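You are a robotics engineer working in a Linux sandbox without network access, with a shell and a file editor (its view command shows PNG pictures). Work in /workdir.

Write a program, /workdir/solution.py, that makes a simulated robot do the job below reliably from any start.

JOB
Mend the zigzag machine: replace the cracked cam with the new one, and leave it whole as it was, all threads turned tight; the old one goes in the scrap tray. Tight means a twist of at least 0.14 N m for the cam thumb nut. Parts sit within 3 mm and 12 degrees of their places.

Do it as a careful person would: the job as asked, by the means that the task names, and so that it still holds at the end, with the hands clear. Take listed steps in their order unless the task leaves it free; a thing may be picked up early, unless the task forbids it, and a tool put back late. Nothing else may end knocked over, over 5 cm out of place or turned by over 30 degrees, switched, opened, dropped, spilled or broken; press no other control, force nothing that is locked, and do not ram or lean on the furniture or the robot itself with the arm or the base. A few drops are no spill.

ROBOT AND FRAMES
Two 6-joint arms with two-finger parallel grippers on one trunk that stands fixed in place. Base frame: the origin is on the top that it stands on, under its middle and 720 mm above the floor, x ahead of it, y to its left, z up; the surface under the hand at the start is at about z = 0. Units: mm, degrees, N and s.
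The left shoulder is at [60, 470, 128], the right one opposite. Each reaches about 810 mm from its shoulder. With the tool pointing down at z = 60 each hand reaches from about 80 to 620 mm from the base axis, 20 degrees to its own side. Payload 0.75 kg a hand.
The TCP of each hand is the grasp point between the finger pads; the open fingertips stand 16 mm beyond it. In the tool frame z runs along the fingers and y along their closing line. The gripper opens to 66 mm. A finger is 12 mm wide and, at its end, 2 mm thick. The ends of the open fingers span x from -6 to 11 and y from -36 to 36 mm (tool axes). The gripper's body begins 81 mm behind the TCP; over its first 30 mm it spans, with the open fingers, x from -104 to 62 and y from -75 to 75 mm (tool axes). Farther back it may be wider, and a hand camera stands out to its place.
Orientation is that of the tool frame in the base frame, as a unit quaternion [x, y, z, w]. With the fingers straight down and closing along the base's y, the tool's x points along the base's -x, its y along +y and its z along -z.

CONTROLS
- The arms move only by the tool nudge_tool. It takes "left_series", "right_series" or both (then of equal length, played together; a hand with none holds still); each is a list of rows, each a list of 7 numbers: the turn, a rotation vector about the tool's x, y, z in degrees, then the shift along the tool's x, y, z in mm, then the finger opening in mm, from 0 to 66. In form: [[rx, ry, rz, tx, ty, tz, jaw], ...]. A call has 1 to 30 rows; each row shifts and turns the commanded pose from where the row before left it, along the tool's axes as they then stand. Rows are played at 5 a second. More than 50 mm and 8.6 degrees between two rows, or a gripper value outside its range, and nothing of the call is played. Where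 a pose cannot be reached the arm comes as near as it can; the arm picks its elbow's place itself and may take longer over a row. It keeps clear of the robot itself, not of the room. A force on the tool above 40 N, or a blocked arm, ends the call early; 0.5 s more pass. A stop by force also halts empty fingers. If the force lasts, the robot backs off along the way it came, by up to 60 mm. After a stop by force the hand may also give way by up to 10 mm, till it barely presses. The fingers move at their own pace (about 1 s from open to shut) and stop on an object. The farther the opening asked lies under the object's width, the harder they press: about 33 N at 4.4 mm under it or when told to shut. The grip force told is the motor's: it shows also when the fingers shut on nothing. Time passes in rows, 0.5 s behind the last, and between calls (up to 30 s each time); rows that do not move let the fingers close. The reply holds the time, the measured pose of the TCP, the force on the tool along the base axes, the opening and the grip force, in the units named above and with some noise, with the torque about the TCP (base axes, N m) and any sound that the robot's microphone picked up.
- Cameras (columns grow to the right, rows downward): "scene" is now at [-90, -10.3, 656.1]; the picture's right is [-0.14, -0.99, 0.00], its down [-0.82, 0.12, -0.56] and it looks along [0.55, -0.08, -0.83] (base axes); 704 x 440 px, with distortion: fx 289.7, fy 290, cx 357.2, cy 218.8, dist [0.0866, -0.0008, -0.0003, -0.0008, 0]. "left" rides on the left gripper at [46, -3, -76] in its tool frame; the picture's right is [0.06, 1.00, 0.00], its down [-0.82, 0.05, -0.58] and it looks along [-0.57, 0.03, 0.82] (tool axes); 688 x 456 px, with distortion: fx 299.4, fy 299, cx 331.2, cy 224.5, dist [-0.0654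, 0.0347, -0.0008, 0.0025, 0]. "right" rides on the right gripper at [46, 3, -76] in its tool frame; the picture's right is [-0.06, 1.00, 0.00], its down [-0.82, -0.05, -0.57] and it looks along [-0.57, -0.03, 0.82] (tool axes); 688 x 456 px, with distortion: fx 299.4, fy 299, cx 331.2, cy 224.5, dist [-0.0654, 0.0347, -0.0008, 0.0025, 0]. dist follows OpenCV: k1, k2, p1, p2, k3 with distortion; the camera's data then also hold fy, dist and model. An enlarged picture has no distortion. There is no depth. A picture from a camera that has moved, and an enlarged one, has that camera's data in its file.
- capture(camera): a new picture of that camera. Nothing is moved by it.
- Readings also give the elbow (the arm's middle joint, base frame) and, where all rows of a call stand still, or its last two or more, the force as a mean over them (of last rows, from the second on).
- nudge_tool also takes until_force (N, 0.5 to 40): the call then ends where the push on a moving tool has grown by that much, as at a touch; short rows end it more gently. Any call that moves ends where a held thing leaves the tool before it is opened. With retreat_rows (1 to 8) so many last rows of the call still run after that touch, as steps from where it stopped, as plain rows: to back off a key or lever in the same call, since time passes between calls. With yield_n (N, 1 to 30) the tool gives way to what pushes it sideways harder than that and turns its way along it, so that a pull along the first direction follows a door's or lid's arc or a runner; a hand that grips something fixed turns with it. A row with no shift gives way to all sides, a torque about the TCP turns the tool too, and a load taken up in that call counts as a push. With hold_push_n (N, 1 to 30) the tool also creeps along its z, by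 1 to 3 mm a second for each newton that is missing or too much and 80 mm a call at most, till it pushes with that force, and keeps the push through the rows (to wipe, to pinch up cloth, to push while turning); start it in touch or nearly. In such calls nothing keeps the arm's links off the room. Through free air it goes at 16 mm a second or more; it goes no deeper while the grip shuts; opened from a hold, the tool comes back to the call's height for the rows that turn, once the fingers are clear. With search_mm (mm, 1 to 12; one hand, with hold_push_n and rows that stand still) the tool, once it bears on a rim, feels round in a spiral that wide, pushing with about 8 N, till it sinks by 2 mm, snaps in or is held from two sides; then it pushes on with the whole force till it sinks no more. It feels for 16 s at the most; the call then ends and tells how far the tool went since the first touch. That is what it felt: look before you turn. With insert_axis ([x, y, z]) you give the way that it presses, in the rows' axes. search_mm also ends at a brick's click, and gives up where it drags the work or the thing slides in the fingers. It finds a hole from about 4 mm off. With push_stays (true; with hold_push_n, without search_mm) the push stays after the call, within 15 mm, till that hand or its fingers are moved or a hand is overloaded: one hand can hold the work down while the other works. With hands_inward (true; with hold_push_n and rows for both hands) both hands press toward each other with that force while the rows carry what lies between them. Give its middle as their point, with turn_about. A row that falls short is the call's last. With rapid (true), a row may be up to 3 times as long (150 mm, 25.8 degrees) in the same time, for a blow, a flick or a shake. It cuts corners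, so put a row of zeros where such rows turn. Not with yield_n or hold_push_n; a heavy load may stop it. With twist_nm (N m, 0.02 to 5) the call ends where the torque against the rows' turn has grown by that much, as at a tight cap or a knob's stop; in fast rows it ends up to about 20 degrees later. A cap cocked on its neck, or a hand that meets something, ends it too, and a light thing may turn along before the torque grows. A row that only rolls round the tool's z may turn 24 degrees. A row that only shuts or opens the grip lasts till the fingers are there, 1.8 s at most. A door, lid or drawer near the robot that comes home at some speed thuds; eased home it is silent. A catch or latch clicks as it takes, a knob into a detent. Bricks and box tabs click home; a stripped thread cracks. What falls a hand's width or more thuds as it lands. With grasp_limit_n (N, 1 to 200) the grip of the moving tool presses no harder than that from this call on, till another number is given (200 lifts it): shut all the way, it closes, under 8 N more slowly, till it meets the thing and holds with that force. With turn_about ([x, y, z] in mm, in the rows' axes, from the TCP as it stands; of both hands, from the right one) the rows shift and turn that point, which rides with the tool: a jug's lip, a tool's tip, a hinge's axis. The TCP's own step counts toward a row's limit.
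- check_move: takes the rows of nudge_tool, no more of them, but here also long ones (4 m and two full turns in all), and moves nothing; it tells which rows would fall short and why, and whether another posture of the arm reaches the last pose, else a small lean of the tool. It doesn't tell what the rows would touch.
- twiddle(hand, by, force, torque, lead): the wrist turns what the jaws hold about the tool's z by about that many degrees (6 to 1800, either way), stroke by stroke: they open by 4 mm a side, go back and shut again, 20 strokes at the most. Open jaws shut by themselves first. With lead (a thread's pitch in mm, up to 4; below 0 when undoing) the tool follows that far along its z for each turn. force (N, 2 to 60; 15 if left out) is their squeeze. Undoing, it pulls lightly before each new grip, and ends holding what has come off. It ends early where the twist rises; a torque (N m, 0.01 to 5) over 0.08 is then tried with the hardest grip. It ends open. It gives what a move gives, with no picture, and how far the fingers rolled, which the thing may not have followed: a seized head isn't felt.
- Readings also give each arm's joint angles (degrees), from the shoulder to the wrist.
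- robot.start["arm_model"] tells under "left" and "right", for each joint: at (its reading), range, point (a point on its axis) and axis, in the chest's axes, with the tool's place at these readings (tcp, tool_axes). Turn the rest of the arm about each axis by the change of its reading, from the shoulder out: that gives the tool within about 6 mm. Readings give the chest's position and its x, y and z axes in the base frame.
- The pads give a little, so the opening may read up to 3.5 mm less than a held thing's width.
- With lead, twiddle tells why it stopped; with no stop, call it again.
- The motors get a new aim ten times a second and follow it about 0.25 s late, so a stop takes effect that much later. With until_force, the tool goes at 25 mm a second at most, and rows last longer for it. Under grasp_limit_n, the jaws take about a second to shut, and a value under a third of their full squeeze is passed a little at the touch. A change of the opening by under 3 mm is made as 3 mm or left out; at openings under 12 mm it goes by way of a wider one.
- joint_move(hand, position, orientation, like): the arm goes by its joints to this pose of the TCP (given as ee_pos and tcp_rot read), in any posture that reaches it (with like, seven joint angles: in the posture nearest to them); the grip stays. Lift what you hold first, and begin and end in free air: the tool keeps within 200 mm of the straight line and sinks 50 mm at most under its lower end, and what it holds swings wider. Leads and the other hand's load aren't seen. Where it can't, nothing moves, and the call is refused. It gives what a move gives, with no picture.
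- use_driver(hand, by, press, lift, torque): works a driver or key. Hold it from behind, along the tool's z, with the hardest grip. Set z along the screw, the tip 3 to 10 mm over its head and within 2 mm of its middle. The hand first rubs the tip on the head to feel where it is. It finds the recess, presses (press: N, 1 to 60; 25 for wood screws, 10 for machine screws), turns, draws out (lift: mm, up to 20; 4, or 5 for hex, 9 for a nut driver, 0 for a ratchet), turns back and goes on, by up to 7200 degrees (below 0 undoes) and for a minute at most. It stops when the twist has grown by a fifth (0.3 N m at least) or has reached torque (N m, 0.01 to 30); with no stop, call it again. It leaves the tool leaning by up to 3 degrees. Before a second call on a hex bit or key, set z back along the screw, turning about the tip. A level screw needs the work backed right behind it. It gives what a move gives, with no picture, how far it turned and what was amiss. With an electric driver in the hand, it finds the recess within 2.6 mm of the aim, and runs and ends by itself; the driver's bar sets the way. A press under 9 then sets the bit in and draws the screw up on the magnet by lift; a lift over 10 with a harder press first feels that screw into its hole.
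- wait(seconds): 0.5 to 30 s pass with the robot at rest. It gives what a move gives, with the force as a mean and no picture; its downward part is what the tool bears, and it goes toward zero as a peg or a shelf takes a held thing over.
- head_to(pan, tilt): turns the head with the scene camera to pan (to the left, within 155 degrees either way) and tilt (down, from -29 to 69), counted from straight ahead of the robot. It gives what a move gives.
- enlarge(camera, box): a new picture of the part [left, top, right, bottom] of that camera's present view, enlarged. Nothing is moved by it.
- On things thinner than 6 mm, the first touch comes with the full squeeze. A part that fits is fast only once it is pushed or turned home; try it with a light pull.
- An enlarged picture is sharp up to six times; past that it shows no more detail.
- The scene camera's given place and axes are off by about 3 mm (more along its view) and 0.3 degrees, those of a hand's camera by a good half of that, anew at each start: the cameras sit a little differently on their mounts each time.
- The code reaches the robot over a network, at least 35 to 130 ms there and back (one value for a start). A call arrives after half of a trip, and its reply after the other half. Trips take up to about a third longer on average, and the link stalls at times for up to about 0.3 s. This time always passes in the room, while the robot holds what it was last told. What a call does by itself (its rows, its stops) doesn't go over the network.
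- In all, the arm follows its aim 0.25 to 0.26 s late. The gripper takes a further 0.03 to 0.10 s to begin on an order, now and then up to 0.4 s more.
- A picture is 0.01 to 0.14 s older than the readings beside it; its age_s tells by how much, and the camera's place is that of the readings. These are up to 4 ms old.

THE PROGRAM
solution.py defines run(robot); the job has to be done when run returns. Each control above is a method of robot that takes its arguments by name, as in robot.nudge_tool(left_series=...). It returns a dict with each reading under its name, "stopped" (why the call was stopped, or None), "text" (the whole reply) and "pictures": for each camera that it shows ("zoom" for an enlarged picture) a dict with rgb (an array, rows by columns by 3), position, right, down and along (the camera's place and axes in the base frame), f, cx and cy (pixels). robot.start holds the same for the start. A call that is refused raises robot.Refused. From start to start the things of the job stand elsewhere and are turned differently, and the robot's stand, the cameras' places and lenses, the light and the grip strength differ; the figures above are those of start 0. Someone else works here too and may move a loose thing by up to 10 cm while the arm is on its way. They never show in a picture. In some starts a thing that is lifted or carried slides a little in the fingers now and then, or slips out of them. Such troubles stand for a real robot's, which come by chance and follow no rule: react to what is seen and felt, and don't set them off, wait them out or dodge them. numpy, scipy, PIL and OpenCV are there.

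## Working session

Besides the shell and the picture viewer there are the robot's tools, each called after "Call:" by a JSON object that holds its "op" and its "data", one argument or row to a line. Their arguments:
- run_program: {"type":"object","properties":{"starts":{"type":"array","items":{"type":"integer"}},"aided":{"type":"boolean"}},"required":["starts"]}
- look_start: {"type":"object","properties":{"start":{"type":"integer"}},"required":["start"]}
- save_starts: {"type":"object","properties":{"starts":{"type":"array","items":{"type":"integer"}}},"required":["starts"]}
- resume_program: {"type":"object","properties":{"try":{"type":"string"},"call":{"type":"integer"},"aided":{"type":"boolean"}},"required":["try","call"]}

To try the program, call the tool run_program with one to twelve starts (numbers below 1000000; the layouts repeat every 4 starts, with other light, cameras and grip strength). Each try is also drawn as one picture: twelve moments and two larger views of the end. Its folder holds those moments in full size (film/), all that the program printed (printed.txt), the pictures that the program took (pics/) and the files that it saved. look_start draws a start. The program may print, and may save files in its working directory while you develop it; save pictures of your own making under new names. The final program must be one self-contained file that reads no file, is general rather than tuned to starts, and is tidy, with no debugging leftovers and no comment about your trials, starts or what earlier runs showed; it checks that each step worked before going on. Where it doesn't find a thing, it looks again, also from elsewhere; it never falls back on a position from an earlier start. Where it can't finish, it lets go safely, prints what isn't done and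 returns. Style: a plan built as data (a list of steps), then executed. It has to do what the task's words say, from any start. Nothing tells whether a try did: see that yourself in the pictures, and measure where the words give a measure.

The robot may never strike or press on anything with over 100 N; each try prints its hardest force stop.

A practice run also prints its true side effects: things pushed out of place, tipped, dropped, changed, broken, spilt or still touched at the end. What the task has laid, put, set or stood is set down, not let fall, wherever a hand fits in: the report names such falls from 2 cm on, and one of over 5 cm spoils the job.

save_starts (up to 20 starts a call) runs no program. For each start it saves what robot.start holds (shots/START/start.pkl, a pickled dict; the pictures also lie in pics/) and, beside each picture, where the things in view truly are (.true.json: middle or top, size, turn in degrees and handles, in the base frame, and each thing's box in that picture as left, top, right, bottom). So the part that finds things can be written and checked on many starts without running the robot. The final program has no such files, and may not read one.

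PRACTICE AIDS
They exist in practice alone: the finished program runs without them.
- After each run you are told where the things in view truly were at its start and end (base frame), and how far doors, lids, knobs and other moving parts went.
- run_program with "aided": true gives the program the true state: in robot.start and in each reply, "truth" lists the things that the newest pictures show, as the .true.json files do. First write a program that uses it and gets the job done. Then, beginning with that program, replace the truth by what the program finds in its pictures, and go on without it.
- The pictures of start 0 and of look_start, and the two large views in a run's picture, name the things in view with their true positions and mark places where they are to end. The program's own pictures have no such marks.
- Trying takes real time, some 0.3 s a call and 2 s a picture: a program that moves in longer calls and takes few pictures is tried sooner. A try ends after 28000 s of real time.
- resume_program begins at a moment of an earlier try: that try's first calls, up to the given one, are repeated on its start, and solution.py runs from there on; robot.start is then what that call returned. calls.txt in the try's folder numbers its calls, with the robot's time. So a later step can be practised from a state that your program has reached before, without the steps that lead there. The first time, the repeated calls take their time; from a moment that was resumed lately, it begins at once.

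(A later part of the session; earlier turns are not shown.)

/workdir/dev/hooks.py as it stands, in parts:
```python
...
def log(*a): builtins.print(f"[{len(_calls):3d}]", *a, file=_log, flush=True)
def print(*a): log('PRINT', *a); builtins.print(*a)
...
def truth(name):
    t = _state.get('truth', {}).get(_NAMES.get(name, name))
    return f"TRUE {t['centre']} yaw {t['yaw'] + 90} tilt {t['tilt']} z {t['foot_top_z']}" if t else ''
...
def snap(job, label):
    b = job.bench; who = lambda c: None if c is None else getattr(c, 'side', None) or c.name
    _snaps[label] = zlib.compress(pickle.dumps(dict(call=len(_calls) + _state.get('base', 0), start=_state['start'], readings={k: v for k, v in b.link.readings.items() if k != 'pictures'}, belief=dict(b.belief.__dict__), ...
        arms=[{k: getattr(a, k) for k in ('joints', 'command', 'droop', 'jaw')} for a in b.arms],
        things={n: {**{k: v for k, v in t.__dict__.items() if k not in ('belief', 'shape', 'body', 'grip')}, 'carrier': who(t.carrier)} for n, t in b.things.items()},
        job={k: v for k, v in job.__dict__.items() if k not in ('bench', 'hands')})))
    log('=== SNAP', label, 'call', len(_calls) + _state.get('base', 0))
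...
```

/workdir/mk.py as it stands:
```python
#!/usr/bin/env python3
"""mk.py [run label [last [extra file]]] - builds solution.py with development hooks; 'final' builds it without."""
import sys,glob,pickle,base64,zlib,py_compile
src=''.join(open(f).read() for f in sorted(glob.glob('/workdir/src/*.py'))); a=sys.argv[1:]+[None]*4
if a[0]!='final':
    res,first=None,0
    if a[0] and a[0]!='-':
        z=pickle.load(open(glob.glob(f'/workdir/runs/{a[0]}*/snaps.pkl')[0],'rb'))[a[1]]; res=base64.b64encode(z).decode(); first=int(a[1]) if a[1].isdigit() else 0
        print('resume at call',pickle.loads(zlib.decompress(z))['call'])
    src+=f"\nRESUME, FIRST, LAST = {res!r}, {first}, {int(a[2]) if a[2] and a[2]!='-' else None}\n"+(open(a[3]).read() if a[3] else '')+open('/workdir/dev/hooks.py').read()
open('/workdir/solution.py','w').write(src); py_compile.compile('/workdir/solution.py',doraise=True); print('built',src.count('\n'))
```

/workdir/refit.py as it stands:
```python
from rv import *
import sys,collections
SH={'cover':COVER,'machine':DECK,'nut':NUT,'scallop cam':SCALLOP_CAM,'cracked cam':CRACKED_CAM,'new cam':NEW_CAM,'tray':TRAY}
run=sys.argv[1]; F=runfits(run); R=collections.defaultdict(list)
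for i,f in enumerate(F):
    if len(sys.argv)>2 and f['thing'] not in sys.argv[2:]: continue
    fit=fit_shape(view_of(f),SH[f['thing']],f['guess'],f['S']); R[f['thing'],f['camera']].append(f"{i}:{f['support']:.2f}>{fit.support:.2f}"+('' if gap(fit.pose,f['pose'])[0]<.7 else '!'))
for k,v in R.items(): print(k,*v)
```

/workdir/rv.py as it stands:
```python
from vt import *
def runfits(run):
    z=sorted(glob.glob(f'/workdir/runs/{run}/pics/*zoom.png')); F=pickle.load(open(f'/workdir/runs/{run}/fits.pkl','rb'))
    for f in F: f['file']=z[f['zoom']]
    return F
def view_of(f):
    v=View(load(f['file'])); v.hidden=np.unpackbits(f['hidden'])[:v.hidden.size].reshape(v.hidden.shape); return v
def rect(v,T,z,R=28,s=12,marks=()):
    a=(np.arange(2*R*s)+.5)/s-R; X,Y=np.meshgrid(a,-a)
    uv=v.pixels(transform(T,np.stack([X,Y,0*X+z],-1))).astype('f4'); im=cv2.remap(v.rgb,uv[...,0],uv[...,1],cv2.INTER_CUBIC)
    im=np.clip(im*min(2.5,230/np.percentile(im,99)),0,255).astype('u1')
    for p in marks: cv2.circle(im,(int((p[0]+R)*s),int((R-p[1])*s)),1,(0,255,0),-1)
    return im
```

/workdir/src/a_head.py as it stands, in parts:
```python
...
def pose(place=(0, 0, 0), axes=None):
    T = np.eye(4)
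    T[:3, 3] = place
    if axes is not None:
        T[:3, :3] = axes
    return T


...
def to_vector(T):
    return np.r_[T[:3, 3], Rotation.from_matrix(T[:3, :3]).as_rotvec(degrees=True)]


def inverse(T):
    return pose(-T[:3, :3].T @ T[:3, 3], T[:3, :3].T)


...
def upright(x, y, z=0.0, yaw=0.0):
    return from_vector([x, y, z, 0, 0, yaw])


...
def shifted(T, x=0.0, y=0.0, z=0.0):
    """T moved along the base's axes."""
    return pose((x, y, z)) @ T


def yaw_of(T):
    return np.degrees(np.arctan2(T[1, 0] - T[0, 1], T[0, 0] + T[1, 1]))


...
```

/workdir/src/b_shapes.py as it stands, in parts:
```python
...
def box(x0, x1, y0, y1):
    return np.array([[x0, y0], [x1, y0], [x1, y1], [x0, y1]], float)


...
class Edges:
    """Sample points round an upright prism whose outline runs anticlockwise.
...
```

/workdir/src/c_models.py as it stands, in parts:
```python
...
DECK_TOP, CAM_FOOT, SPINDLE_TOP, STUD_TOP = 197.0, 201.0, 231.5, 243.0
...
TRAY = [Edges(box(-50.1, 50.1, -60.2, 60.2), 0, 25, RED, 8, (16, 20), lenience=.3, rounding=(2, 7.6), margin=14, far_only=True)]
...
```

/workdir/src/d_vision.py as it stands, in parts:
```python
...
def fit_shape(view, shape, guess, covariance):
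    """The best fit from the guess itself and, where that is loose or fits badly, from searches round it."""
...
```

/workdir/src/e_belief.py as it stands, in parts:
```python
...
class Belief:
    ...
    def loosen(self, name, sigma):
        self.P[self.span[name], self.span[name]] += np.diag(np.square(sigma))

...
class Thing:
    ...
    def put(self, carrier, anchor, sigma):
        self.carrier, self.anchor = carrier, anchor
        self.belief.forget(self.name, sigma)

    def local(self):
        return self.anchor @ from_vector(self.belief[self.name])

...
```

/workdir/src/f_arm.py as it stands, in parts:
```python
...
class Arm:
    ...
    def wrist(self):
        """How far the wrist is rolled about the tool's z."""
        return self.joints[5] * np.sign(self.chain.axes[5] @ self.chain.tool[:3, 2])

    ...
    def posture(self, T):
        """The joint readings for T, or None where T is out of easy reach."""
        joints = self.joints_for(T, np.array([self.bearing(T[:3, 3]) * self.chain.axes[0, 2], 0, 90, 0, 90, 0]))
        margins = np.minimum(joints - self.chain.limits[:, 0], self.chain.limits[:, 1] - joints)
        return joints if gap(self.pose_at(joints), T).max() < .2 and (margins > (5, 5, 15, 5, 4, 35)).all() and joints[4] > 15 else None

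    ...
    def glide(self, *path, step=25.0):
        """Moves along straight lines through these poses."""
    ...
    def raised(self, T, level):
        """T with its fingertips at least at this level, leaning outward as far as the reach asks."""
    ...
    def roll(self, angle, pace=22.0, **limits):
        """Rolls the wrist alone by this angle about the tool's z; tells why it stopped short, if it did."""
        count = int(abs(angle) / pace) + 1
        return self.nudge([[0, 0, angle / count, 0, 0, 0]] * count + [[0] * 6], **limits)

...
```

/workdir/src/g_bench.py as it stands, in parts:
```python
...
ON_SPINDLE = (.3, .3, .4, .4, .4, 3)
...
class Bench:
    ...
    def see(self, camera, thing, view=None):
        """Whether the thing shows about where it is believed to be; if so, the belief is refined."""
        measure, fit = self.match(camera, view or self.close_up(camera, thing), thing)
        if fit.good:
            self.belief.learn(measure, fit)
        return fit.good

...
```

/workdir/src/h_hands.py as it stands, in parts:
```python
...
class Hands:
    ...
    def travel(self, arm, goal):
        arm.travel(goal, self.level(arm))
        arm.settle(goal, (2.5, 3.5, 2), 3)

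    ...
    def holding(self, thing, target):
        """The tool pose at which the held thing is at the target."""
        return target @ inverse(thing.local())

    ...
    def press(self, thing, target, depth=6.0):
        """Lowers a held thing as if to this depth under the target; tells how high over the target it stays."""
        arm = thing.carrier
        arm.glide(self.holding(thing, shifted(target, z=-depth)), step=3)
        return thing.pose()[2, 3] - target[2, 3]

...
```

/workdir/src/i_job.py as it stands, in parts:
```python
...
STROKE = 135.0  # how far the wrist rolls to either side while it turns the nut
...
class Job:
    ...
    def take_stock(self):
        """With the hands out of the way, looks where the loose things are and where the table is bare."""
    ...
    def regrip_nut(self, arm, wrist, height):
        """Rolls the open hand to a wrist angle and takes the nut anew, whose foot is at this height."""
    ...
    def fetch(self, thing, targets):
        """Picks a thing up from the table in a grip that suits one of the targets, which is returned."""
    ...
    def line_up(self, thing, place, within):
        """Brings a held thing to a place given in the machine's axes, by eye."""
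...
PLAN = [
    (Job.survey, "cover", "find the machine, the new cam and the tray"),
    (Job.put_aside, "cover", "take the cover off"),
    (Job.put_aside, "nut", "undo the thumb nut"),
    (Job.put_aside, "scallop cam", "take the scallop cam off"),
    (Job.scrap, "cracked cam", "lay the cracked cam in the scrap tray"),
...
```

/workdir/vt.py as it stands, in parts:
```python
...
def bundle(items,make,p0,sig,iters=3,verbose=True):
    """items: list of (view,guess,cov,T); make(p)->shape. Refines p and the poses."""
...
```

View /tmp/o.png

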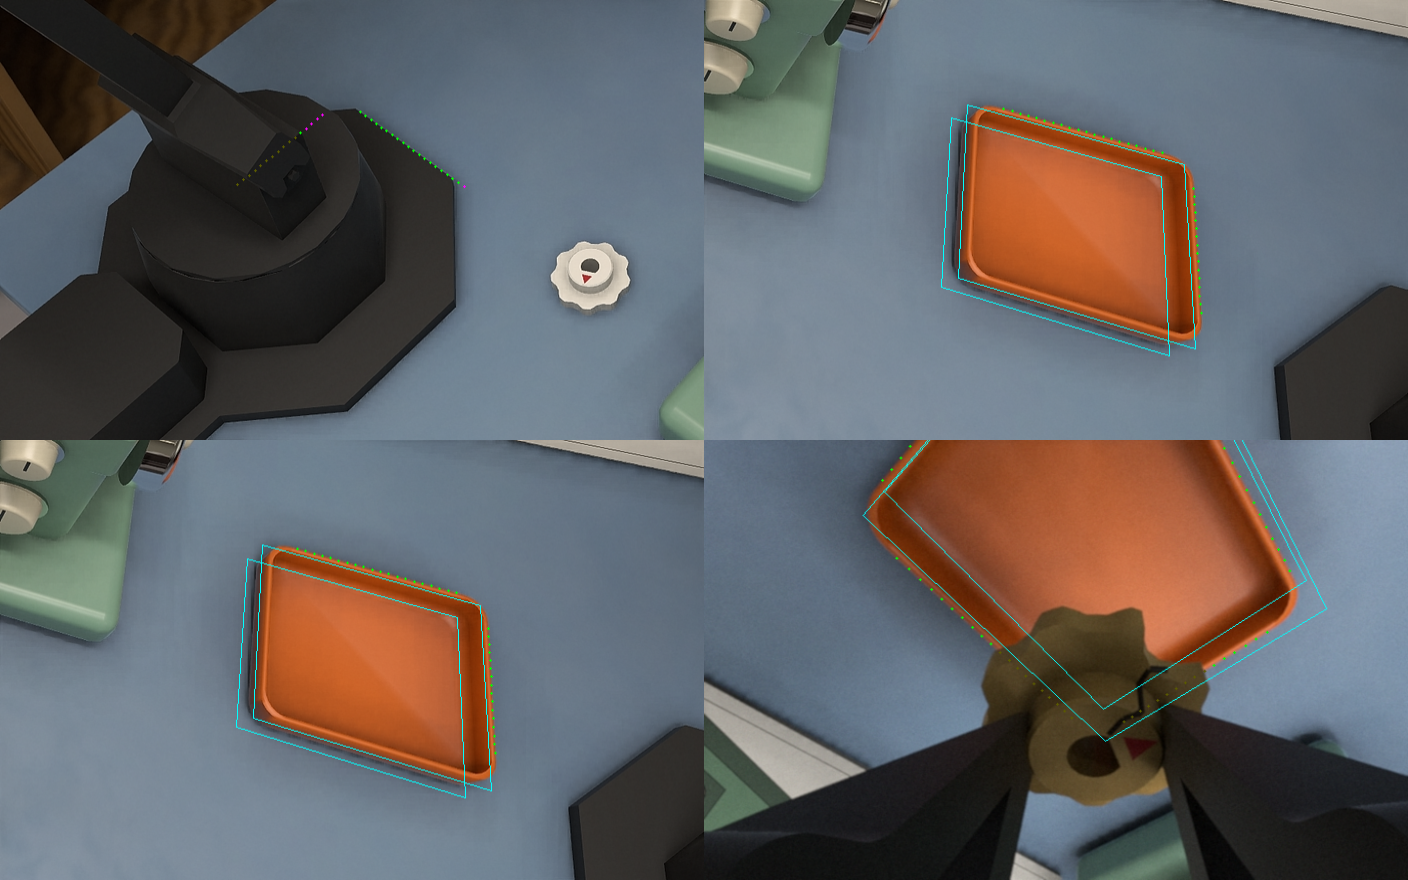

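```bash
cd /workdir && sed -i 's/^TRAY = .*/TRAY = [Edges(box(-50, 50, -60, 60), 24, 24, ORANGE, 8, (10, 12), margin=12)]/' src/c_models.py && sed -i 's/^RED, YELLOW, BLUE = .*/RED, ORANGE, YELLOW, BLUE = (1, -.6, -.4), (1, -.7, 0), (.7, .2, -1), (-.7, -.7, .8)/' src/b_shapes.py && python3 refit.py 014_start0 tray && cat > /tmp/t2.py <<'E'
import sys; sys.path.insert(0,'/workdir')
from rv import *
F=runfits('014_start0')
items=[]
for i in (18,21,31,46,70):
    f=F[i]; v=view_of(f); fit=fit_shape(v,TRAY,f['guess'],f['S']+np.diag([25,25,0,0,0,1])); T=f['world']@fit.pose
    print(i,round(fit.support,2),fit.count,T[:3,3].round(1),round(yaw_of(T),1)); items.append((v,fit.pose,f['S'],fit.pose))
bundle(items,lambda p:[Edges(box(-p['a'],p['a'],-p['b'],p['b']), 24, 24, ORANGE, 8, (10, 12), margin=12)],dict(a=50,b=60),dict(a=2,b=2))
E
python3 /tmp/t2.py
```

```text
('tray', 'scene') 12:0.17>0.18! 13:0.11>0.20! 14:0.43>0.05! 15:0.13>0.03! 16:0.37>0.07! 17:0.34>0.32! 18:1.00>0.98! 20:0.50>1.00! 21:0.61>1.00! 30:0.50>1.00! 31:0.78>1.00! 45:0.50>1.00! 46:0.78>1.00! 61:0.50>1.00! 62:0.78>1.00! 77:0.50>1.00! 78:0.78>1.00!
('tray', 'right') 70:1.00>0.89!
18 0.98 43 [ 147.9 -266.5    0.1] -0.2
21 1.0 44 [ 148.6 -264.     0.5] -0.3
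31 1.0 44 [ 149.1 -263.5   -0.1] -0.0
46 1.0 44 [ 148.8 -263.4   -0.2] 0.0
70 1.0 19 [ 149.8 -262.4   -2.9] 0.2
{'a': (50.02, 0.06), 'b': (60.04, 0.07)} support,res [1.   0.06] min [0.98 0.04]
```

```bash
cd /workdir && cat > /tmp/x.py <<'E'
def experiment(robot):
    job = Job(robot)
    for step, name, text in PLAN:
        step(job, job.bench.things[name])
    snap(job, 'end')
E
./mk.py - - - /tmp/x.py
```

```text
built 1390
```

Call:
{"op": "run_program", "data": {
  "starts": [3],
  "aided": true
}}

```text
start 3: the program ran to its end; ended at 436 s after 308 calls; force stops 0; side effects: none; picture: runs/015_start3/film.png
truly, at the start (base frame, mm): new cam middle [165.0, 320.0, 8.0], turned -65.0 degrees; top cover middle [195.0, 57.0, 230.0], turned -90.0 degrees; scrap tray top [145.0, -260.0, 4.0], turned -90.0 degrees; leaflet middle [427.0, -336.0, 133.0], turned -93.0 degrees; fabric bolt middle [360.0, -800.0, 203.0], turned -91.0 degrees; scrap tray middle [145.0, -260.0, 13.0], turned -90.0 degrees
truly, at the end (base frame, mm): new cam middle [195.0, 5.0, 209.0], turned -90.0 degrees; scallop cam middle [195.0, 5.0, 225.0], turned -90.0 degrees; top cover middle [526.0, 435.0, 40.0], turned -74.0 degrees; cam thumb nut middle [367.0, 385.0, 6.0], turned -123.0 degrees; cracked cam middle [149.0, -256.0, 12.0], turned -110.0 degrees; scrap tray top [145.0, -260.0, 4.0], turned -90.0 degrees; zigzag machine middle [195.0, 55.0, 122.0], turned -90.0 degrees; leaflet middle [427.0, -336.0, 133.0], turned -93.0 degrees; fabric bolt middle [360.0, -800.0, 203.0], turned -91.0 degrees; scrap tray middle [145.0, -260.0, 13.0], turned -90.0 degrees
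```

```bash
cd /workdir && sed -n '/STEP 5/,$p' runs/015_start3/log.txt | cut -c1-260
```

```text
[206] === STEP 5 fit the new cam t 311.6 cpu 29
[207]   r glide t=318 tips [ 298.6 -468.   308.6] miss [-1.7  2.7  1.6] [ 0.1 -0.2  0.3] q [  1 -19  91   1 107   1] F [-3.3, 1.2, -5.4] jaw 37.5/0.0
[208]   see#55 cover by scene: ok  sup 1.00 n 114 sh [1. 1.] step [ 0.1  0.  -0.1  0.   0.1  0. ] m2 0.2 -> [525.4 431.2  -0.2] yaw 15.9 tilt 0.3 TRUE [526.0, 435.0, 40.0] yaw 16.0 tilt 0 z [0.0, 80.0]
[209]   see#56 nut by scene: ok  sup 0.98 n 43 sh [0.96 1.  ] step [ 0. -0. -0. -0.  0. -0.] m2 0.0 -> [366.6 381.6  -0. ] yaw 60.1 tilt 0.0 TRUE [367.0, 385.0, 6.0] yaw -33.0 tilt 0 z [0.0, 12.0]
[210]   see#57 scallop cam by scene: ok  sup 1.00 n 61 sh [1. 1. 1.] step [-0.  -0.   0.  -0.   0.   0.1] m2 0.0 -> [284.2 383.3   0. ] yaw 60.8 tilt 0.0 TRUE [285.0, 387.0, 8.0] yaw 61.0 tilt 0 z [0.0, 16.0]
[211]   see#58 new cam by scene: ok  sup 0.95 n 58 sh [0.92 1.   1.  ] step [-0.  -0.   0.1 -0.  -0.  -0.1] m2 0.0 -> [164.1 316.8   0.3] yaw 24.8 tilt 0.1 TRUE [165.0, 320.0, 8.0] yaw 25.0 tilt 0 z [0.0, 16.0]
[212]   see#59 tray by scene: ok  sup 1.00 n 44 sh [1.] step [ 0.1  0.   0.  -0.   0.  -0. ] m2 0.0 -> [ 143.5 -263.4    0.1] yaw -0.2 tilt 0.1 TRUE [145.0, -260.0, 13.0] yaw 0.0 tilt 0 z [0.0, 25.0]
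[213] choose new cam ('left', 'az', -20, 'lean', 12, array([193.62,   2.69, 242.88,  -0.17,   0.05])) cpu 0.3
[214]   l glide t=324 tips [166.8 314.1  61.9] miss [-0.3 -1.7  0.5] [-0.7  0.   0.6] q [ 66 -33 151 -13  53  55] F [0.8, -0.4, 3.1] jaw 37.5/0.0
[215]   see#60 new cam by left: ok  sup 0.98 n 60 sh [0.97 1.   1.  ] step [-1.2 -0.9  0.9 -0.1  0.1 -0.2] m2 0.6 -> [163.9 316.9   0.4] yaw 24.8 tilt 0.1 TRUE [165.0, 320.0, 8.0] yaw 25.0 tilt 0 z [0.0, 16.0]
[216]   l glide t=326 tips [167.9 314.6  30.7] miss [ 1.  -1.2  1.7] [-0.7 -0.5  0.5] q [ 66 -29 155 -15  44  57] F [2.6, -0.1, 5.4] jaw 37.5/0.0
[217]   l trim t=328 tips [166.6 316.1  30.4] miss [-0.3  0.3  1.4] [-0.5 -0.3  0.2] q [ 66 -29 155 -14  44  57] F [2.3, -5.4, -0.4] jaw 37.5/0.0
[218]   see#61 new cam by left: ok  sup 0.98 n 60 sh [0.97 1.   1.  ] step [-0.8 -0.  -0.2 -0.   0.1 -0.1] m2 2.0 -> [163.8 316.9   0.4] yaw 24.8 tilt 0.1 TRUE [165.0, 320.0, 8.0] yaw 25.0 tilt 0 z [0.0, 16.0]
[219]   l glide t=330 tips [167.3 314.3  12. ] miss [ 0.6 -1.5  2.1] [-0.5 -0.2  0.3] q [ 66 -25 157 -16  38  59] F [1.7, -0.3, 4.7] jaw 37.5/0.1
[220]   l trim t=331 tips [166.6 316.4  12. ] miss [-0.1  0.6  2.1] [-0.1 -0.1  0.4] q [ 67 -25 157 -16  39  59] F [4.3, -5.0, -2.2] jaw 37.5/0.1
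[221]   l trim t=332 tips [165.9 315.2  12. ] miss [-0.8 -0.6  2.1] [-0.6 -0.1  0.4] q [ 67 -25 157 -15  38  59] F [1.8, -5.2, -0.9] jaw 37.5/0.1
[222]   l trim t=333 tips [166.8 315.2  12. ] miss [ 0.1 -0.6  2.1] [-0.5 -0.3  0.1] q [ 67 -25 157 -16  38  59] F [2.3, -2.7, 1.9] jaw 37.5/0.1
[223]   l trim t=334 tips [166.6 316.   11.7] miss [-0.1  0.2  1.8] [-0.5 -0.3  0.1] q [ 67 -25 157 -16  38  59] F [3.1, -5.6, -2.2] jaw 37.5/0.1
[224]   l trim t=336 tips [166.5 316.1  11.6] miss [-0.2  0.3  1.7] [-0.5 -0.3  0.2] q [ 67 -25 157 -16  38  59] F [3.1, -5.0, -1.7] jaw 37.5/0.0
[225]   l trim t=337 tips [165.3 315.5  12.5] miss [-1.4 -0.3  2.6] [-0.8 -0.2 -0.5] q [ 67 -25 157 -15  38  58] F [-0.4, -6.4, -1.4] jaw 37.5/0.0
[226]   see#62 new cam by left: ok  sup 0.98 n 54 sh [0.97 1.   1.  ] step [-0.2 -0.2  0.  -0.   0.  -0.1] m2 0.3 -> [163.8 316.9   0.4] yaw 24.8 tilt 0.1 TRUE [165.0, 320.0, 8.0] yaw 25.0 tilt 0 z [0.0, 16.0]
[227]   l set_jaw t=338 tips [166.6 316.1  12.8] [0] {} -> 24.6 T [0.07, 0.08, -0.04] q [ 67 -25 157 -16  38  58] F [3.3, -2.0, 1.1] jaw 24.6/32.8
[228]   see#63 new cam by left: ok  sup 1.00 n 50 sh [1. 1. 1.] step [ 0.4  0.2  0.1  0.  -0.1  0.1] m2 0.2 -> [164.6 317.4   0.3] yaw 24.9 tilt 0.2 TRUE [166.0, 321.0, 8.0] yaw 25.0 tilt 0 z [0.0, 16.0]
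[229]   l glide t=340 tips [165.6 317.3  34.3] miss [-1.5  0.9  1.7] [-0.7 -0.1  0.2] q [ 67 -31 156 -14  44  56] F [-0.8, -0.2, -5.0] jaw 24.6/32.7
[231]   l glide t=348 tips [195.9   1.2 271. ] miss [ 0.5  0.4 -0.2] [-0.2 -0.1  0.2] q [77 20 52 -8 95 33] F [2.3, -7.6, 5.4] jaw 24.6/32.8
[232]   see#64 machine by left: ok  sup 0.92 n 24 sh [0.75 0.   1.  ] step [ 2.3 -0.3  0.2 -0.1 -0.1  0.2] m2 0.4 -> [193.3   2.6  -0.1] yaw -0.1 tilt 0.1 
[233]   see#65 new cam by left: ok  sup 0.93 n 47 sh [0.88 1.   1.  ] step [-0.   0.  -0.1  0.   0.1  0. ] m2 0.0 -> [192.9   3.  258.4] yaw -0.1 tilt 0.2 TRUE [195.0, 4.0, 265.0] yaw 0.0 tilt 0 z [257.0, 273.0]
[234]   l glide t=350 tips [194.5  -0.7 257.4] miss [-0.1 -1.4 -3.9] [ 0.4  0.1 -0.2] q [77 20 55 -8 93 33] F [3.3, -11.2, 5.6] jaw 24.6/33.1
[235]   l trim t=351 tips [195.5   0.7 261.4] miss [ 0.9 -0.   0.2] [ 0.5 -0.2  0.1] q [77 20 54 -9 94 33] F [-0.8, 5.5, -4.8] jaw 24.6/33.5
[236]   see#66 machine by left: ok  sup 0.94 n 24 sh [0.82 0.   1.  ] step [-0.1  0.1 -0.   0.   0.   0. ] m2 0.0 -> [193.3   2.6  -0.1] yaw -0.1 tilt 0.1 
[237]   see#67 new cam by left: ok  sup 0.98 n 49 sh [0.96 1.   1.  ] step [-0.  0.  0.  0.  0. -0.] m2 0.0 -> [194.5   2.5 248.9] yaw -0.1 tilt 0.4 TRUE [196.0, 4.0, 255.0] yaw 0.0 tilt 1 z [247.0, 264.0]
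[238]   l glide t=352 tips [195.   -0.7 253.4] miss [ 0.4 -1.4 -4.8] [ 0.5 -0.   0.2] q [78 20 56 -9 92 34] F [4.1, -14.7, 6.2] jaw 24.3/32.8
[239]   l trim t=354 tips [194.2   0.7 254.1] miss [-0.4 -0.1 -4.1] [ 0.9  0.2 -0.1] q [78 20 56 -9 93 33] F [0.3, -1.4, -3.3] jaw 24.3/33.1
[240]   l trim t=355 tips [194.6   0.2 257.4] miss [ 0.  -0.5 -0.8] [ 0.5  0.1 -0.1] q [77 20 55 -9 93 33] F [-0.9, 0.4, -2.5] jaw 24.3/33.0
[241]   l glide t=357 tips [194.5  -0.7 246.1] miss [-0.7 -1.4 -0.6] [-0.1 -0.2 -0.3] q [78 19 59 -9 90 34] F [2.0, -13.4, 7.7] jaw 24.3/32.4
[242]   see#68 machine by left: ok  sup 1.00 n 26 sh [1. 0. 1.] step [-0.2 -0.4  0.3 -0.   0.  -0. ] m2 0.1 -> [193.3   2.6  -0.1] yaw -0.1 tilt 0.1 
[243]   see#69 new cam by left: ok  sup 0.96 n 48 sh [0.96 0.94 1.  ] step [-0.1  0.1  0.   0.2  0.5 -0.1] m2 0.4 -> [193.4   1.1 233.3] yaw -0.5 tilt 0.2 TRUE [195.0, 3.0, 240.0] yaw 0.0 tilt 0 z [232.0, 248.0]
[244]   l glide t=358 tips [195.2  -0.7 245.9] miss [-0.1 -1.4 -0.3] [-0.1 -0.1  0. ] q [78 18 60 -9 89 34] F [2.9, -12.4, 7.2] jaw 24.3/33.0
[245]   l trim t=360 tips [195.2  -0.6 245.9] miss [-0.1 -1.3 -0.3] [-0.  -0.2  0. ] q [78 18 59 -9 89 34] F [1.1, -3.5, 0.5] jaw 24.3/33.0
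[246]   l trim t=361 tips [195.2  -0.6 245.9] miss [-0.1 -1.3 -0.3] [-0.  -0.2  0. ] q [78 18 59 -9 89 34] F [2.0, -8.8, 5.2] jaw 24.3/33.0
[247]   l trim t=362 tips [195.   -0.2 245.8] miss [-0.3 -0.9 -0.4] [ 0.  -0.1  0. ] q [78 18 60 -9 89 34] F [-0.3, -1.4, -1.0] jaw 24.3/32.6
[248]   l trim t=363 tips [195.2   0.3 245.9] miss [-0.1 -0.4 -0.3] [ 0.3 -0.1  0. ] q [78 18 59 -9 89 34] F [0.7, -3.7, 1.0] jaw 24.3/33.5
[249]   l glide t=365 tips [194.8   1.3 236.8] miss [-0.5  0.5 -0.9] [ 0.3 -0.1 -0.1] q [78 18 62 -9 87 34] F [2.4, -10.6, 5.7] jaw 24.3/32.5
[249] peck -6.916046048166919 TRUE [195.0, 5.0, 231.0] yaw 0.0 tilt 0 z [223.0, 239.0]
[250]   l glide t=368 tips [194.4   1.1 214.9] miss [-0.8  0.4  7.7] [-1.2 -0.5 -0.3] q [78 16 69 -9 81 35] F [1.9, -8.4, 11.2] jaw 24.3/33.4
[250] seat 1.6445269430476515 TRUE [195.0, 5.0, 209.0] yaw 0.0 tilt 1 z [201.0, 218.0]
[251]   see#70 new cam by left: ok  sup 0.97 n 30 sh [0.95 1.   1.  ] step [-0.1  0.  -0.1  0.1  0.4 -0.2] m2 0.2 -> [193.    2.9 202.4] yaw -0.6 tilt 1.1 TRUE [195.0, 5.0, 209.0] yaw 0.0 tilt 1 z [201.0, 218.0]
[252]   l glide t=369 tips [194.4   1.1 215. ] miss [-0.4  0.1  0.2] [-0.1  0.1 -0. ] q [78 16 70 -9 80 35] F [1.0, -9.0, 5.8] jaw 24.3/33.3
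[253]   l set_jaw t=370 tips [194.7   1.2 213.1] [37] {} -> 37.5 T [0.15, -0.06, 0.02] q [78 16 70 -9 80 35] F [1.8, -8.0, 3.4] jaw 37.5/0.1
[254]   l glide t=372 tips [194.5   2.7 242.3] miss [-0.3  1.5 -1.1] [0.4 0.1 0. ] q [78 16 63 -9 86 34] F [-3.8, 11.1, -6.3] jaw 37.5/0.1
[255]   see#71 machine by left: ok  sup 0.86 n 35 sh [0.74 0.75 1.  ] step [-0.4 -0.2  0.1 -0.   0.1 -0. ] m2 0.1 -> [193.3   2.6  -0.1] yaw -0.1 tilt 0.1 
[256]   see#72 new cam by left: ok  sup 1.00 n 41 sh [1. 0. 1.] step [0.2 0.5 0.1 0.2 0.1 0.1] m2 0.1 -> [193.3   3.3 202.5] yaw -0.4 tilt 0.2 TRUE [195.0, 5.0, 209.0] yaw 0.0 tilt 0 z [201.0, 217.0]
[256] === SNAP 6 call 256
[256] === STEP 6 refit the scallop cam t 371.9 cpu 32
[257]   l glide t=379 tips [298.  469.9 308.1] miss [-2.3 -0.5  0.6] [-0.2 -0.3 -0.1] q [  0 -20  92  -2 108   3] F [-5.4, -1.7, -6.1] jaw 37.5/0.1
[258]   see#73 cover by scene: ok  sup 1.00 n 114 sh [1. 1.] step [ 0.  0. -0.  0.  0.  0.] m2 0.1 -> [524.9 431.4  -0.3] yaw 15.9 tilt 0.3 TRUE [526.0, 435.0, 40.0] yaw 16.0 tilt 0 z [0.0, 80.0]
[259]   see#74 nut by scene: ok  sup 0.98 n 43 sh [0.96 1.  ] step [-0. -0. -0. -0. -0. -0.] m2 0.0 -> [366.1 381.7  -0. ] yaw 60.1 tilt 0.0 TRUE [367.0, 385.0, 6.0] yaw -33.0 tilt 0 z [0.0, 12.0]
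[260]   see#75 scallop cam by scene: ok  sup 1.00 n 61 sh [1. 1. 1.] step [-0.  0.  0. -0.  0.  0.] m2 0.0 -> [283.8 383.5  -0. ] yaw 60.9 tilt 0.0 TRUE [285.0, 387.0, 8.0] yaw 61.0 tilt 0 z [0.0, 16.0]
[261]   see#76 tray by scene: ok  sup 0.93 n 41 sh [0.93] step [ 0.  0.  0. -0.  0. -0.] m2 0.0 -> [ 143.5 -263.4    0.1] yaw -0.2 tilt 0.1 TRUE [145.0, -260.0, 13.0] yaw 0.0 tilt 0 z [0.0, 25.0]
[262] choose scallop cam ('left', 'az', -14, 'lean', 12, array([193.46,   2.78, 242.87,  -0.13,   0.06])) cpu 0.4
[263]   l glide t=384 tips [284.9 383.4  62.3] miss [-1.9  0.7  1.3] [-0.2 -0.4  0.3] q [ 23 -24 144  -5  46  13] F [1.3, 0.5, 3.6] jaw 37.5/0.0
[264]   see#77 scallop cam by left: ok  sup 0.95 n 58 sh [0.92 1.   1.  ] step [ 0.9  0.9 -0.8  0.3 -0.2 -0.2] m2 0.5 -> [283.8 383.5  -0. ] yaw 60.8 tilt 0.0 TRUE [285.0, 387.0, 8.0] yaw 61.0 tilt 0 z [0.0, 16.0]
[265]   l glide t=387 tips [285.7 383.2  28.7] miss [-1.2  0.5  0.1] [-0.2 -0.4  0.1] q [ 23 -18 148  -5  37  14] F [0.0, -0.5, 4.1] jaw 37.5/0.0
[266]   see#78 scallop cam by left: ok  sup 0.98 n 60 sh [0.97 1.   1.  ] step [ 0.  -0.3 -0.3  0.1 -0.  -0.1] m2 0.8 -> [283.8 383.5  -0.1] yaw 60.8 tilt 0.0 TRUE [285.0, 387.0, 8.0] yaw 61.0 tilt 0 z [0.0, 16.0]
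[267]   l glide t=389 tips [286.8 383.7   9.4] miss [0. 1. 0.] [ 0.  -0.6  0.4] q [ 23 -14 150  -6  31  15] F [1.2, 0.2, 3.5] jaw 37.5/0.1
[268]   see#79 scallop cam by left: ok  sup 0.97 n 52 sh [0.97 0.94 1.  ] step [-0.1  0.  -0.1  0.  -0.   0. ] m2 0.1 -> [283.8 383.5  -0.1] yaw 60.8 tilt 0.0 TRUE [285.0, 387.0, 8.0] yaw 61.0 tilt 0 z [0.0, 16.0]
[269]   l set_jaw t=391 tips [286.  382.5   9.1] [0] {} -> 24.6 T [0.17, -0.01, 0.06] q [ 23 -14 150  -6  31  14] F [-3.0, -1.4, 5.3] jaw 24.6/33.0
[270]   see#80 scallop cam by left: ok  sup 0.95 n 46 sh [0.91 1.   1.  ] step [-0.5  0.6  0.2  0.1  0.2  0.1] m2 0.5 -> [283.7 383.3  -0.4] yaw 60.9 tilt 0.1 TRUE [285.0, 387.0, 8.0] yaw 61.0 tilt 0 z [0.0, 16.0]
[271]   l glide t=393 tips [285.3 382.4  29.6] miss [-1.2 -0.1  0.9] [-0.1 -0.5  0.1] q [ 24 -19 148  -6  37  14] F [-0.6, -0.6, -6.1] jaw 24.6/32.9
[273]   l glide t=400 tips [198.3   1.8 264.3] miss [ 4.2  1.9 -3.6] [ 0.1 -0.3  0.3] q [74 19 55 -2 92  1] F [4.1, -10.6, 6.3] jaw 24.6/33.3
[274]   l trim t=402 tips [196.2  -0.1 264.6] miss [ 2.1 -0.  -3.3] [-0.4  0.2  0.1] q [74 19 55 -2 92  1] F [-0.1, 0.9, -3.6] jaw 24.6/33.4
[275]   see#81 machine by left: ok  sup 1.00 n 36 sh [1. 0. 1.] step [-0.4 -1.9  2.2 -0.4 -0.  -0. ] m2 0.4 -> [193.3   2.6  -0.1] yaw -0.1 tilt 0.1 
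[276]   see#82 scallop cam by left: ok  sup 0.96 n 47 sh [0.96 0.94 1.  ] step [ 0.   0.  -0.   0.1 -0.1  0.1] m2 0.0 -> [196.6   2.7 253.4] yaw 0.1 tilt 0.1 TRUE [198.0, 4.0, 261.0] yaw 0.0 tilt 0 z [253.0, 269.0]
[277]   l glide t=404 tips [196.3  -0.1 253.4] miss [ 3.  -0.  -4.6] [0.3 0.  0.4] q [74 18 58 -2 90  1] F [4.4, -13.2, 5.1] jaw 24.6/33.3
[278]   l trim t=405 tips [195.3   0.4 253.7] miss [ 1.9  0.5 -4.2] [0.3 0.1 0. ] q [74 18 58 -2 90  1] F [3.4, -7.9, 0.1] jaw 24.6/32.5
[279]   l trim t=406 tips [195.   -0.5 255.1] miss [ 1.6 -0.4 -2.8] [-0.   0.1  0.1] q [74 18 58 -2 90  1] F [3.7, -9.6, 1.5] jaw 24.6/33.3
[280]   l trim t=407 tips [194.5  -0.3 255. ] miss [ 1.1 -0.2 -3. ] [-0.1  0.3  0.1] q [74 18 58 -2 90  1] F [1.9, -4.0, -2.8] jaw 24.6/33.1
[281]   l trim t=408 tips [194.4  -0.3 255.4] miss [ 1.  -0.2 -2.6] [-0.1  0.3  0.1] q [74 18 58 -2 90  1] F [1.1, -4.5, -2.6] jaw 24.6/32.9
[282]   l trim t=409 tips [194.   -0.6 255.8] miss [ 0.6 -0.5 -2.2] [-0.1  0.3  0.1] q [75 18 58 -2 90  1] F [0.4, -2.9, -1.1] jaw 24.6/32.9
[283]   l trim t=411 tips [193.9  -0.6 256.1] miss [ 0.5 -0.5 -1.9] [-0.1  0.3  0.1] q [75 18 58 -2 90  1] F [1.3, -3.1, -2.2] jaw 24.6/33.1
[284]   see#83 machine by left: ok  sup 1.00 n 40 sh [1. 0. 1.] step [-0.  -0.1  0.1 -0.   0.  -0. ] m2 0.0 -> [193.3   2.6  -0.1] yaw -0.1 tilt 0.1 
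[285]   see#84 scallop cam by left: ok  sup 0.97 n 46 sh [1.   0.88 1.  ] step [-0.  -0.  -0.  -0.1  0.1  0.1] m2 0.0 -> [193.8   2.  246.8] yaw 0.0 tilt 0.4 TRUE [195.0, 4.0, 254.0] yaw 0.0 tilt 0 z [246.0, 263.0]
[286]   l glide t=412 tips [193.    0.9 253.1] miss [-0.4  1.  -1.8] [0.1 0.1 0. ] q [75 18 59 -2 90  1] F [4.0, -11.2, 4.9] jaw 24.6/32.9
[287]   l trim t=413 tips [194.2  -1.9 253.1] miss [ 0.8 -1.7 -1.9] [-0.5 -0.3  0. ] q [75 18 59 -2 89  1] F [3.2, -8.6, 2.1] jaw 24.6/32.7
[288]   l trim t=414 tips [194.   -1.1 254.1] miss [ 0.6 -0.9 -0.9] [-0.5 -0.3  0. ] q [75 18 59 -2 89  1] F [3.2, -12.0, 4.1] jaw 24.6/33.3
[289]   l trim t=416 tips [193.    1.8 253.8] miss [-0.4  1.9 -1.1] [ 0.1 -0.  -0. ] q [75 17 59 -2 90  1] F [-0.5, 4.6, -5.3] jaw 24.6/33.3
[290]   l trim t=417 tips [193.1   0.1 254.5] miss [-0.2  0.2 -0.4] [-0.3 -0.2 -0. ] q [75 17 59 -2 89  1] F [-0.2, 3.0, -3.9] jaw 24.6/32.5
[291]   l glide t=419 tips [193.1  -0.1 240.9] miss [-0.9 -0.  -2.6] [ 0.3  0.1 -0.1] q [75 17 61 -2 87  1] F [3.6, -11.5, 6.9] jaw 24.6/33.5
[292]   see#85 machine by left: ok  sup 0.91 n 42 sh [0.84 0.   1.  ] step [-0.3  0.2 -0.   0.   0.  -0. ] m2 0.1 -> [193.3   2.6  -0.1] yaw -0.1 tilt 0.1 
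[293]   see#86 scallop cam by left: ok  sup 0.95 n 46 sh [0.96 0.88 1.  ] step [-0. -0.  0.  0. -0.  0.] m2 0.0 -> [193.1   2.4 231.9] yaw -0.2 tilt 0.2 TRUE [195.0, 4.0, 239.0] yaw 0.0 tilt 0 z [231.0, 248.0]
[294]   l glide t=420 tips [192.4   1.  241.9] miss [-1.6  1.1 -1.1] [ 0.5  0.  -0.1] q [75 17 61 -2 88  1] F [-0.1, -2.5, -3.7] jaw 24.6/32.6
[295]   l trim t=422 tips [193.5  -0.  242.5] miss [-0.6  0.1 -0.5] [ 0.1 -0.1 -0.1] q [75 17 61 -2 87  1] F [0.4, -2.4, -1.6] jaw 24.6/33.2
[296]   l trim t=423 tips [193.8  -0.9 242.8] miss [-0.2 -0.8 -0.2] [-0.2 -0.3  0. ] q [75 17 62 -2 87  1] F [2.5, -8.7, 3.5] jaw 24.6/33.5
[297]   l trim t=424 tips [193.5   0.3 242.5] miss [-0.5  0.4 -0.5] [ 0.1 -0.2  0. ] q [75 17 62 -2 87  1] F [1.6, -6.2, 0.6] jaw 24.6/33.1
[298]   l trim t=425 tips [193.3   0.7 242.6] miss [-0.8  0.8 -0.4] [ 0.3 -0.1 -0. ] q [75 17 61 -2 88  1] F [-0.7, 4.0, -3.8] jaw 24.6/33.2
[299]   l trim t=426 tips [193.5   0.2 243.7] miss [-0.6  0.4  0.7] [ 0.1 -0.1 -0. ] q [75 17 61 -2 88  1] F [-1.6, 6.9, -5.3] jaw 24.6/33.0
[300]   l trim t=427 tips [193.8  -0.4 244. ] miss [-0.3 -0.3  1. ] [-0.2 -0.2 -0. ] q [75 17 61 -2 87  1] F [-0.9, 0.0, 0.3] jaw 24.6/33.7
[301]   l glide t=429 tips [193.4   0.2 230.7] miss [-0.6  0.3 -3.7] [ 0.5  0.1 -0. ] q [75 17 64 -2 85  1] F [3.5, -13.5, 4.5] jaw 24.6/32.9
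[301] peck -9.711346585215153 TRUE [195.0, 5.0, 229.0] yaw 0.0 tilt 0 z [221.0, 237.0]
[302]   l glide t=431 tips [193.2   0.2 226.7] miss [-0.8  0.3  6.8] [-0.5 -0.3 -0. ] q [75 16 66 -2 83  1] F [1.5, -8.2, 9.7] jaw 24.6/33.1
[302] seat 0.7404361746364998 TRUE [195.0, 5.0, 225.0] yaw 0.0 tilt 1 z [217.0, 234.0]
[303]   see#87 scallop cam by left: ok  sup 1.00 n 29 sh [1. 0. 1.] step [-0.   0.1  0.1  0.   0.   0.2] m2 0.1 -> [193.5   2.7 217.7] yaw 0.0 tilt 0.6 TRUE [195.0, 5.0, 225.0] yaw 0.0 tilt 1 z [217.0, 234.0]
[304]   l glide t=432 tips [193.    0.9 226.8] miss [-1.   1.1  0.1] [0.2 0.1 0. ] q [75 16 66 -2 83  1] F [-2.3, 9.3, -6.4] jaw 24.6/33.2
[305]   l set_jaw t=434 tips [193.3  -0.3 227.2] [37] {} -> 37.5 T [0.15, -0.02, 0.01] q [75 16 66 -2 83  1] F [-0.8, 1.0, -1.0] jaw 37.5/0.1
[306]   l glide t=435 tips [193.    2.  260.1] miss [-0.3  2.2  1.4] [-0.2 -0.   0.1] q [75 17 59 -2 90  1] F [-3.0, 11.7, -6.6] jaw 37.5/0.1
[307]   see#88 machine by left: ok  sup 0.90 n 52 sh [0.84 0.   1.  ] step [ 0.2 -0.2  0.6 -0.1  0.   0.1] m2 0.2 -> [193.3   2.6  -0.1] yaw -0.1 tilt 0.1 
[308]   see#89 scallop cam by left: ok  sup 0.98 n 44 sh [0.97 0.   1.  ] step [-0.2  0.1 -0.5  0.   0.1  0.3] m2 0.1 -> [193.3   2.8 217.1] yaw 0.3 tilt 0.1 TRUE [195.0, 5.0, 225.0] yaw 0.0 tilt 0 z [217.0, 233.0]
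[308] === SNAP end call 308
[308] cpu 36.406583581
```

View /workdir/runs/015_start3/film.png

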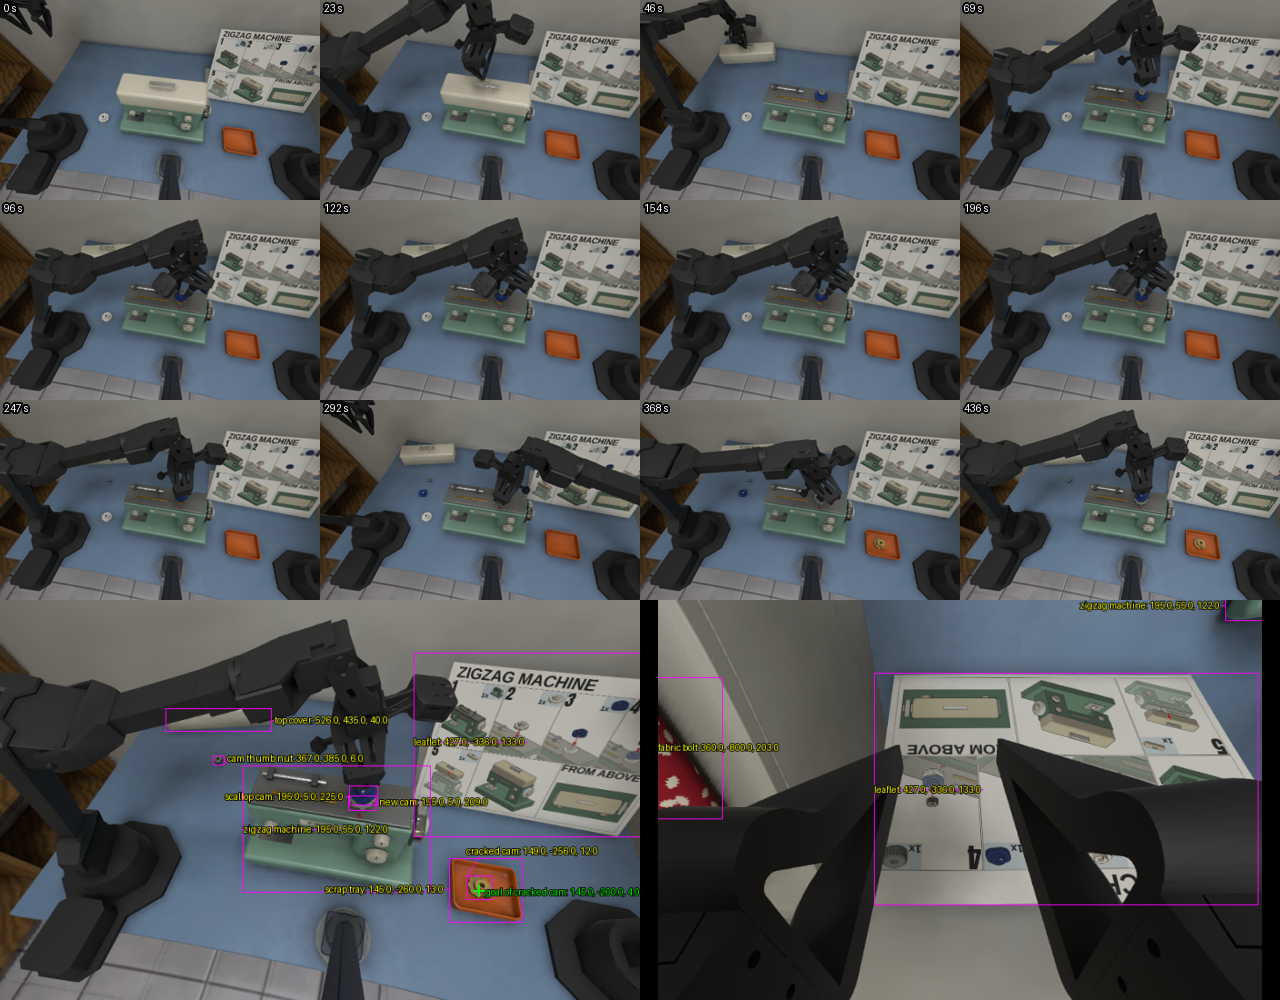

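```bash
cd /workdir && cat > /tmp/x.py <<'E'
def experiment(robot):
    job = Job(robot); bench, hands, nut, machine = job.bench, job.hands, job.bench.nut, job.bench.machine
    job.take_stock()
    nut.grip = nut.grip._replace(leans=(0,))
    job.fetch(nut, [machine.pose() @ upright(0, 0, STUD_TOP, yaw) for yaw in range(0, 360, 20)])
    arm = nut.carrier
    T = min((machine.pose() @ upright(0, 0, STUD_TOP, yaw) for yaw in range(0, 360, 5)), key=lambda T: abs(q[5]) if (q := arm.posture(hands.holding(nut, T))) is not None else 999)
    yaw = yaw_of(inverse(machine.pose()) @ T)
    log('local', to_vector(inverse(nut.local())), nut.local()[:3, 3])
    hands.travel(arm, arm.raised(hands.holding(nut, shifted(T, z=14)), 0))
    job.line_up(nut, upright(0, 0, STUD_TOP + 5, yaw), (1.5, 2, 1.2))
    job.line_up(nut, upright(0, 0, STUD_TOP + 3, yaw), (.6, 2, 1))
    snap(job, 'over')
    seat = machine.pose() @ upright(0, 0, 239, yaw)
    log('press', hands.press(nut, seat, 4), truth('nut'))
    bench.see(arm.camera, nut)
    snap(job, 'on')
    arm.roll(-STROKE - arm.wrist()); log(truth('nut'))
    arm.roll(2 * STROKE); log(truth('nut'))
    before = arm.pose(); arm.glide(shifted(before, z=6), step=3); log('pull', arm.pose()[2, 3] - before[2, 3], truth('nut'))
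    if arm.pose()[2, 3] - before[2, 3] > 3.5: return
    arm.glide(before)
    nut.put(machine, upright(0, 0, 238.2, yaw), ON_SPINDLE)
    for k in range(5):
        job.regrip_nut(arm, -STROKE, nut.pose()[2, 3])
        arm.roll(2 * STROKE, twist_nm=.15); log(truth('nut'))
        nut.anchor = shifted(nut.anchor, z=-.75)
        bench.belief.loosen('nut', (0, 0, .5, 0, 0, 0)); bench.see(arm.camera, nut); bench.see(bench.head, nut)
    snap(job, 'near')
E
./mk.py 015 end - /tmp/x.py
```

```text
resume at call 308
built 1414
```

Call:
{"op": "resume_program", "data": {
  "try": "015_start3",
  "call": 308,
  "aided": true
}}

```text
start 3: the program ran to its end; ended at 490 s after 39 calls; force stops 0; side effects: none; picture: runs/016_start3/film.png
truly, at the start (base frame, mm): new cam middle [165.0, 320.0, 8.0], turned -65.0 degrees; top cover middle [195.0, 57.0, 230.0], turned -90.0 degrees; scrap tray top [145.0, -260.0, 4.0], turned -90.0 degrees; leaflet middle [427.0, -336.0, 133.0], turned -93.0 degrees; fabric bolt middle [360.0, -800.0, 203.0], turned -91.0 degrees; scrap tray middle [145.0, -260.0, 13.0], turned -90.0 degrees
truly, at the end (base frame, mm): new cam middle [195.0, 5.0, 209.0], turned -90.0 degrees; scallop cam middle [195.0, 5.0, 225.0], turned -90.0 degrees; top cover middle [526.0, 435.0, 40.0], turned -74.0 degrees; cam thumb nut middle [195.0, 5.0, 245.0], turned -140.0 degrees; cracked cam middle [149.0, -256.0, 12.0], turned -110.0 degrees; scrap tray top [145.0, -260.0, 4.0], turned -90.0 degrees; zigzag machine middle [195.0, 55.0, 122.0], turned -90.0 degrees; leaflet middle [427.0, -336.0, 133.0], turned -93.0 degrees; fabric bolt middle [360.0, -800.0, 203.0], turned -91.0 degrees; scrap tray middle [145.0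, -260.0, 13.0], turned -90.0 degrees
```

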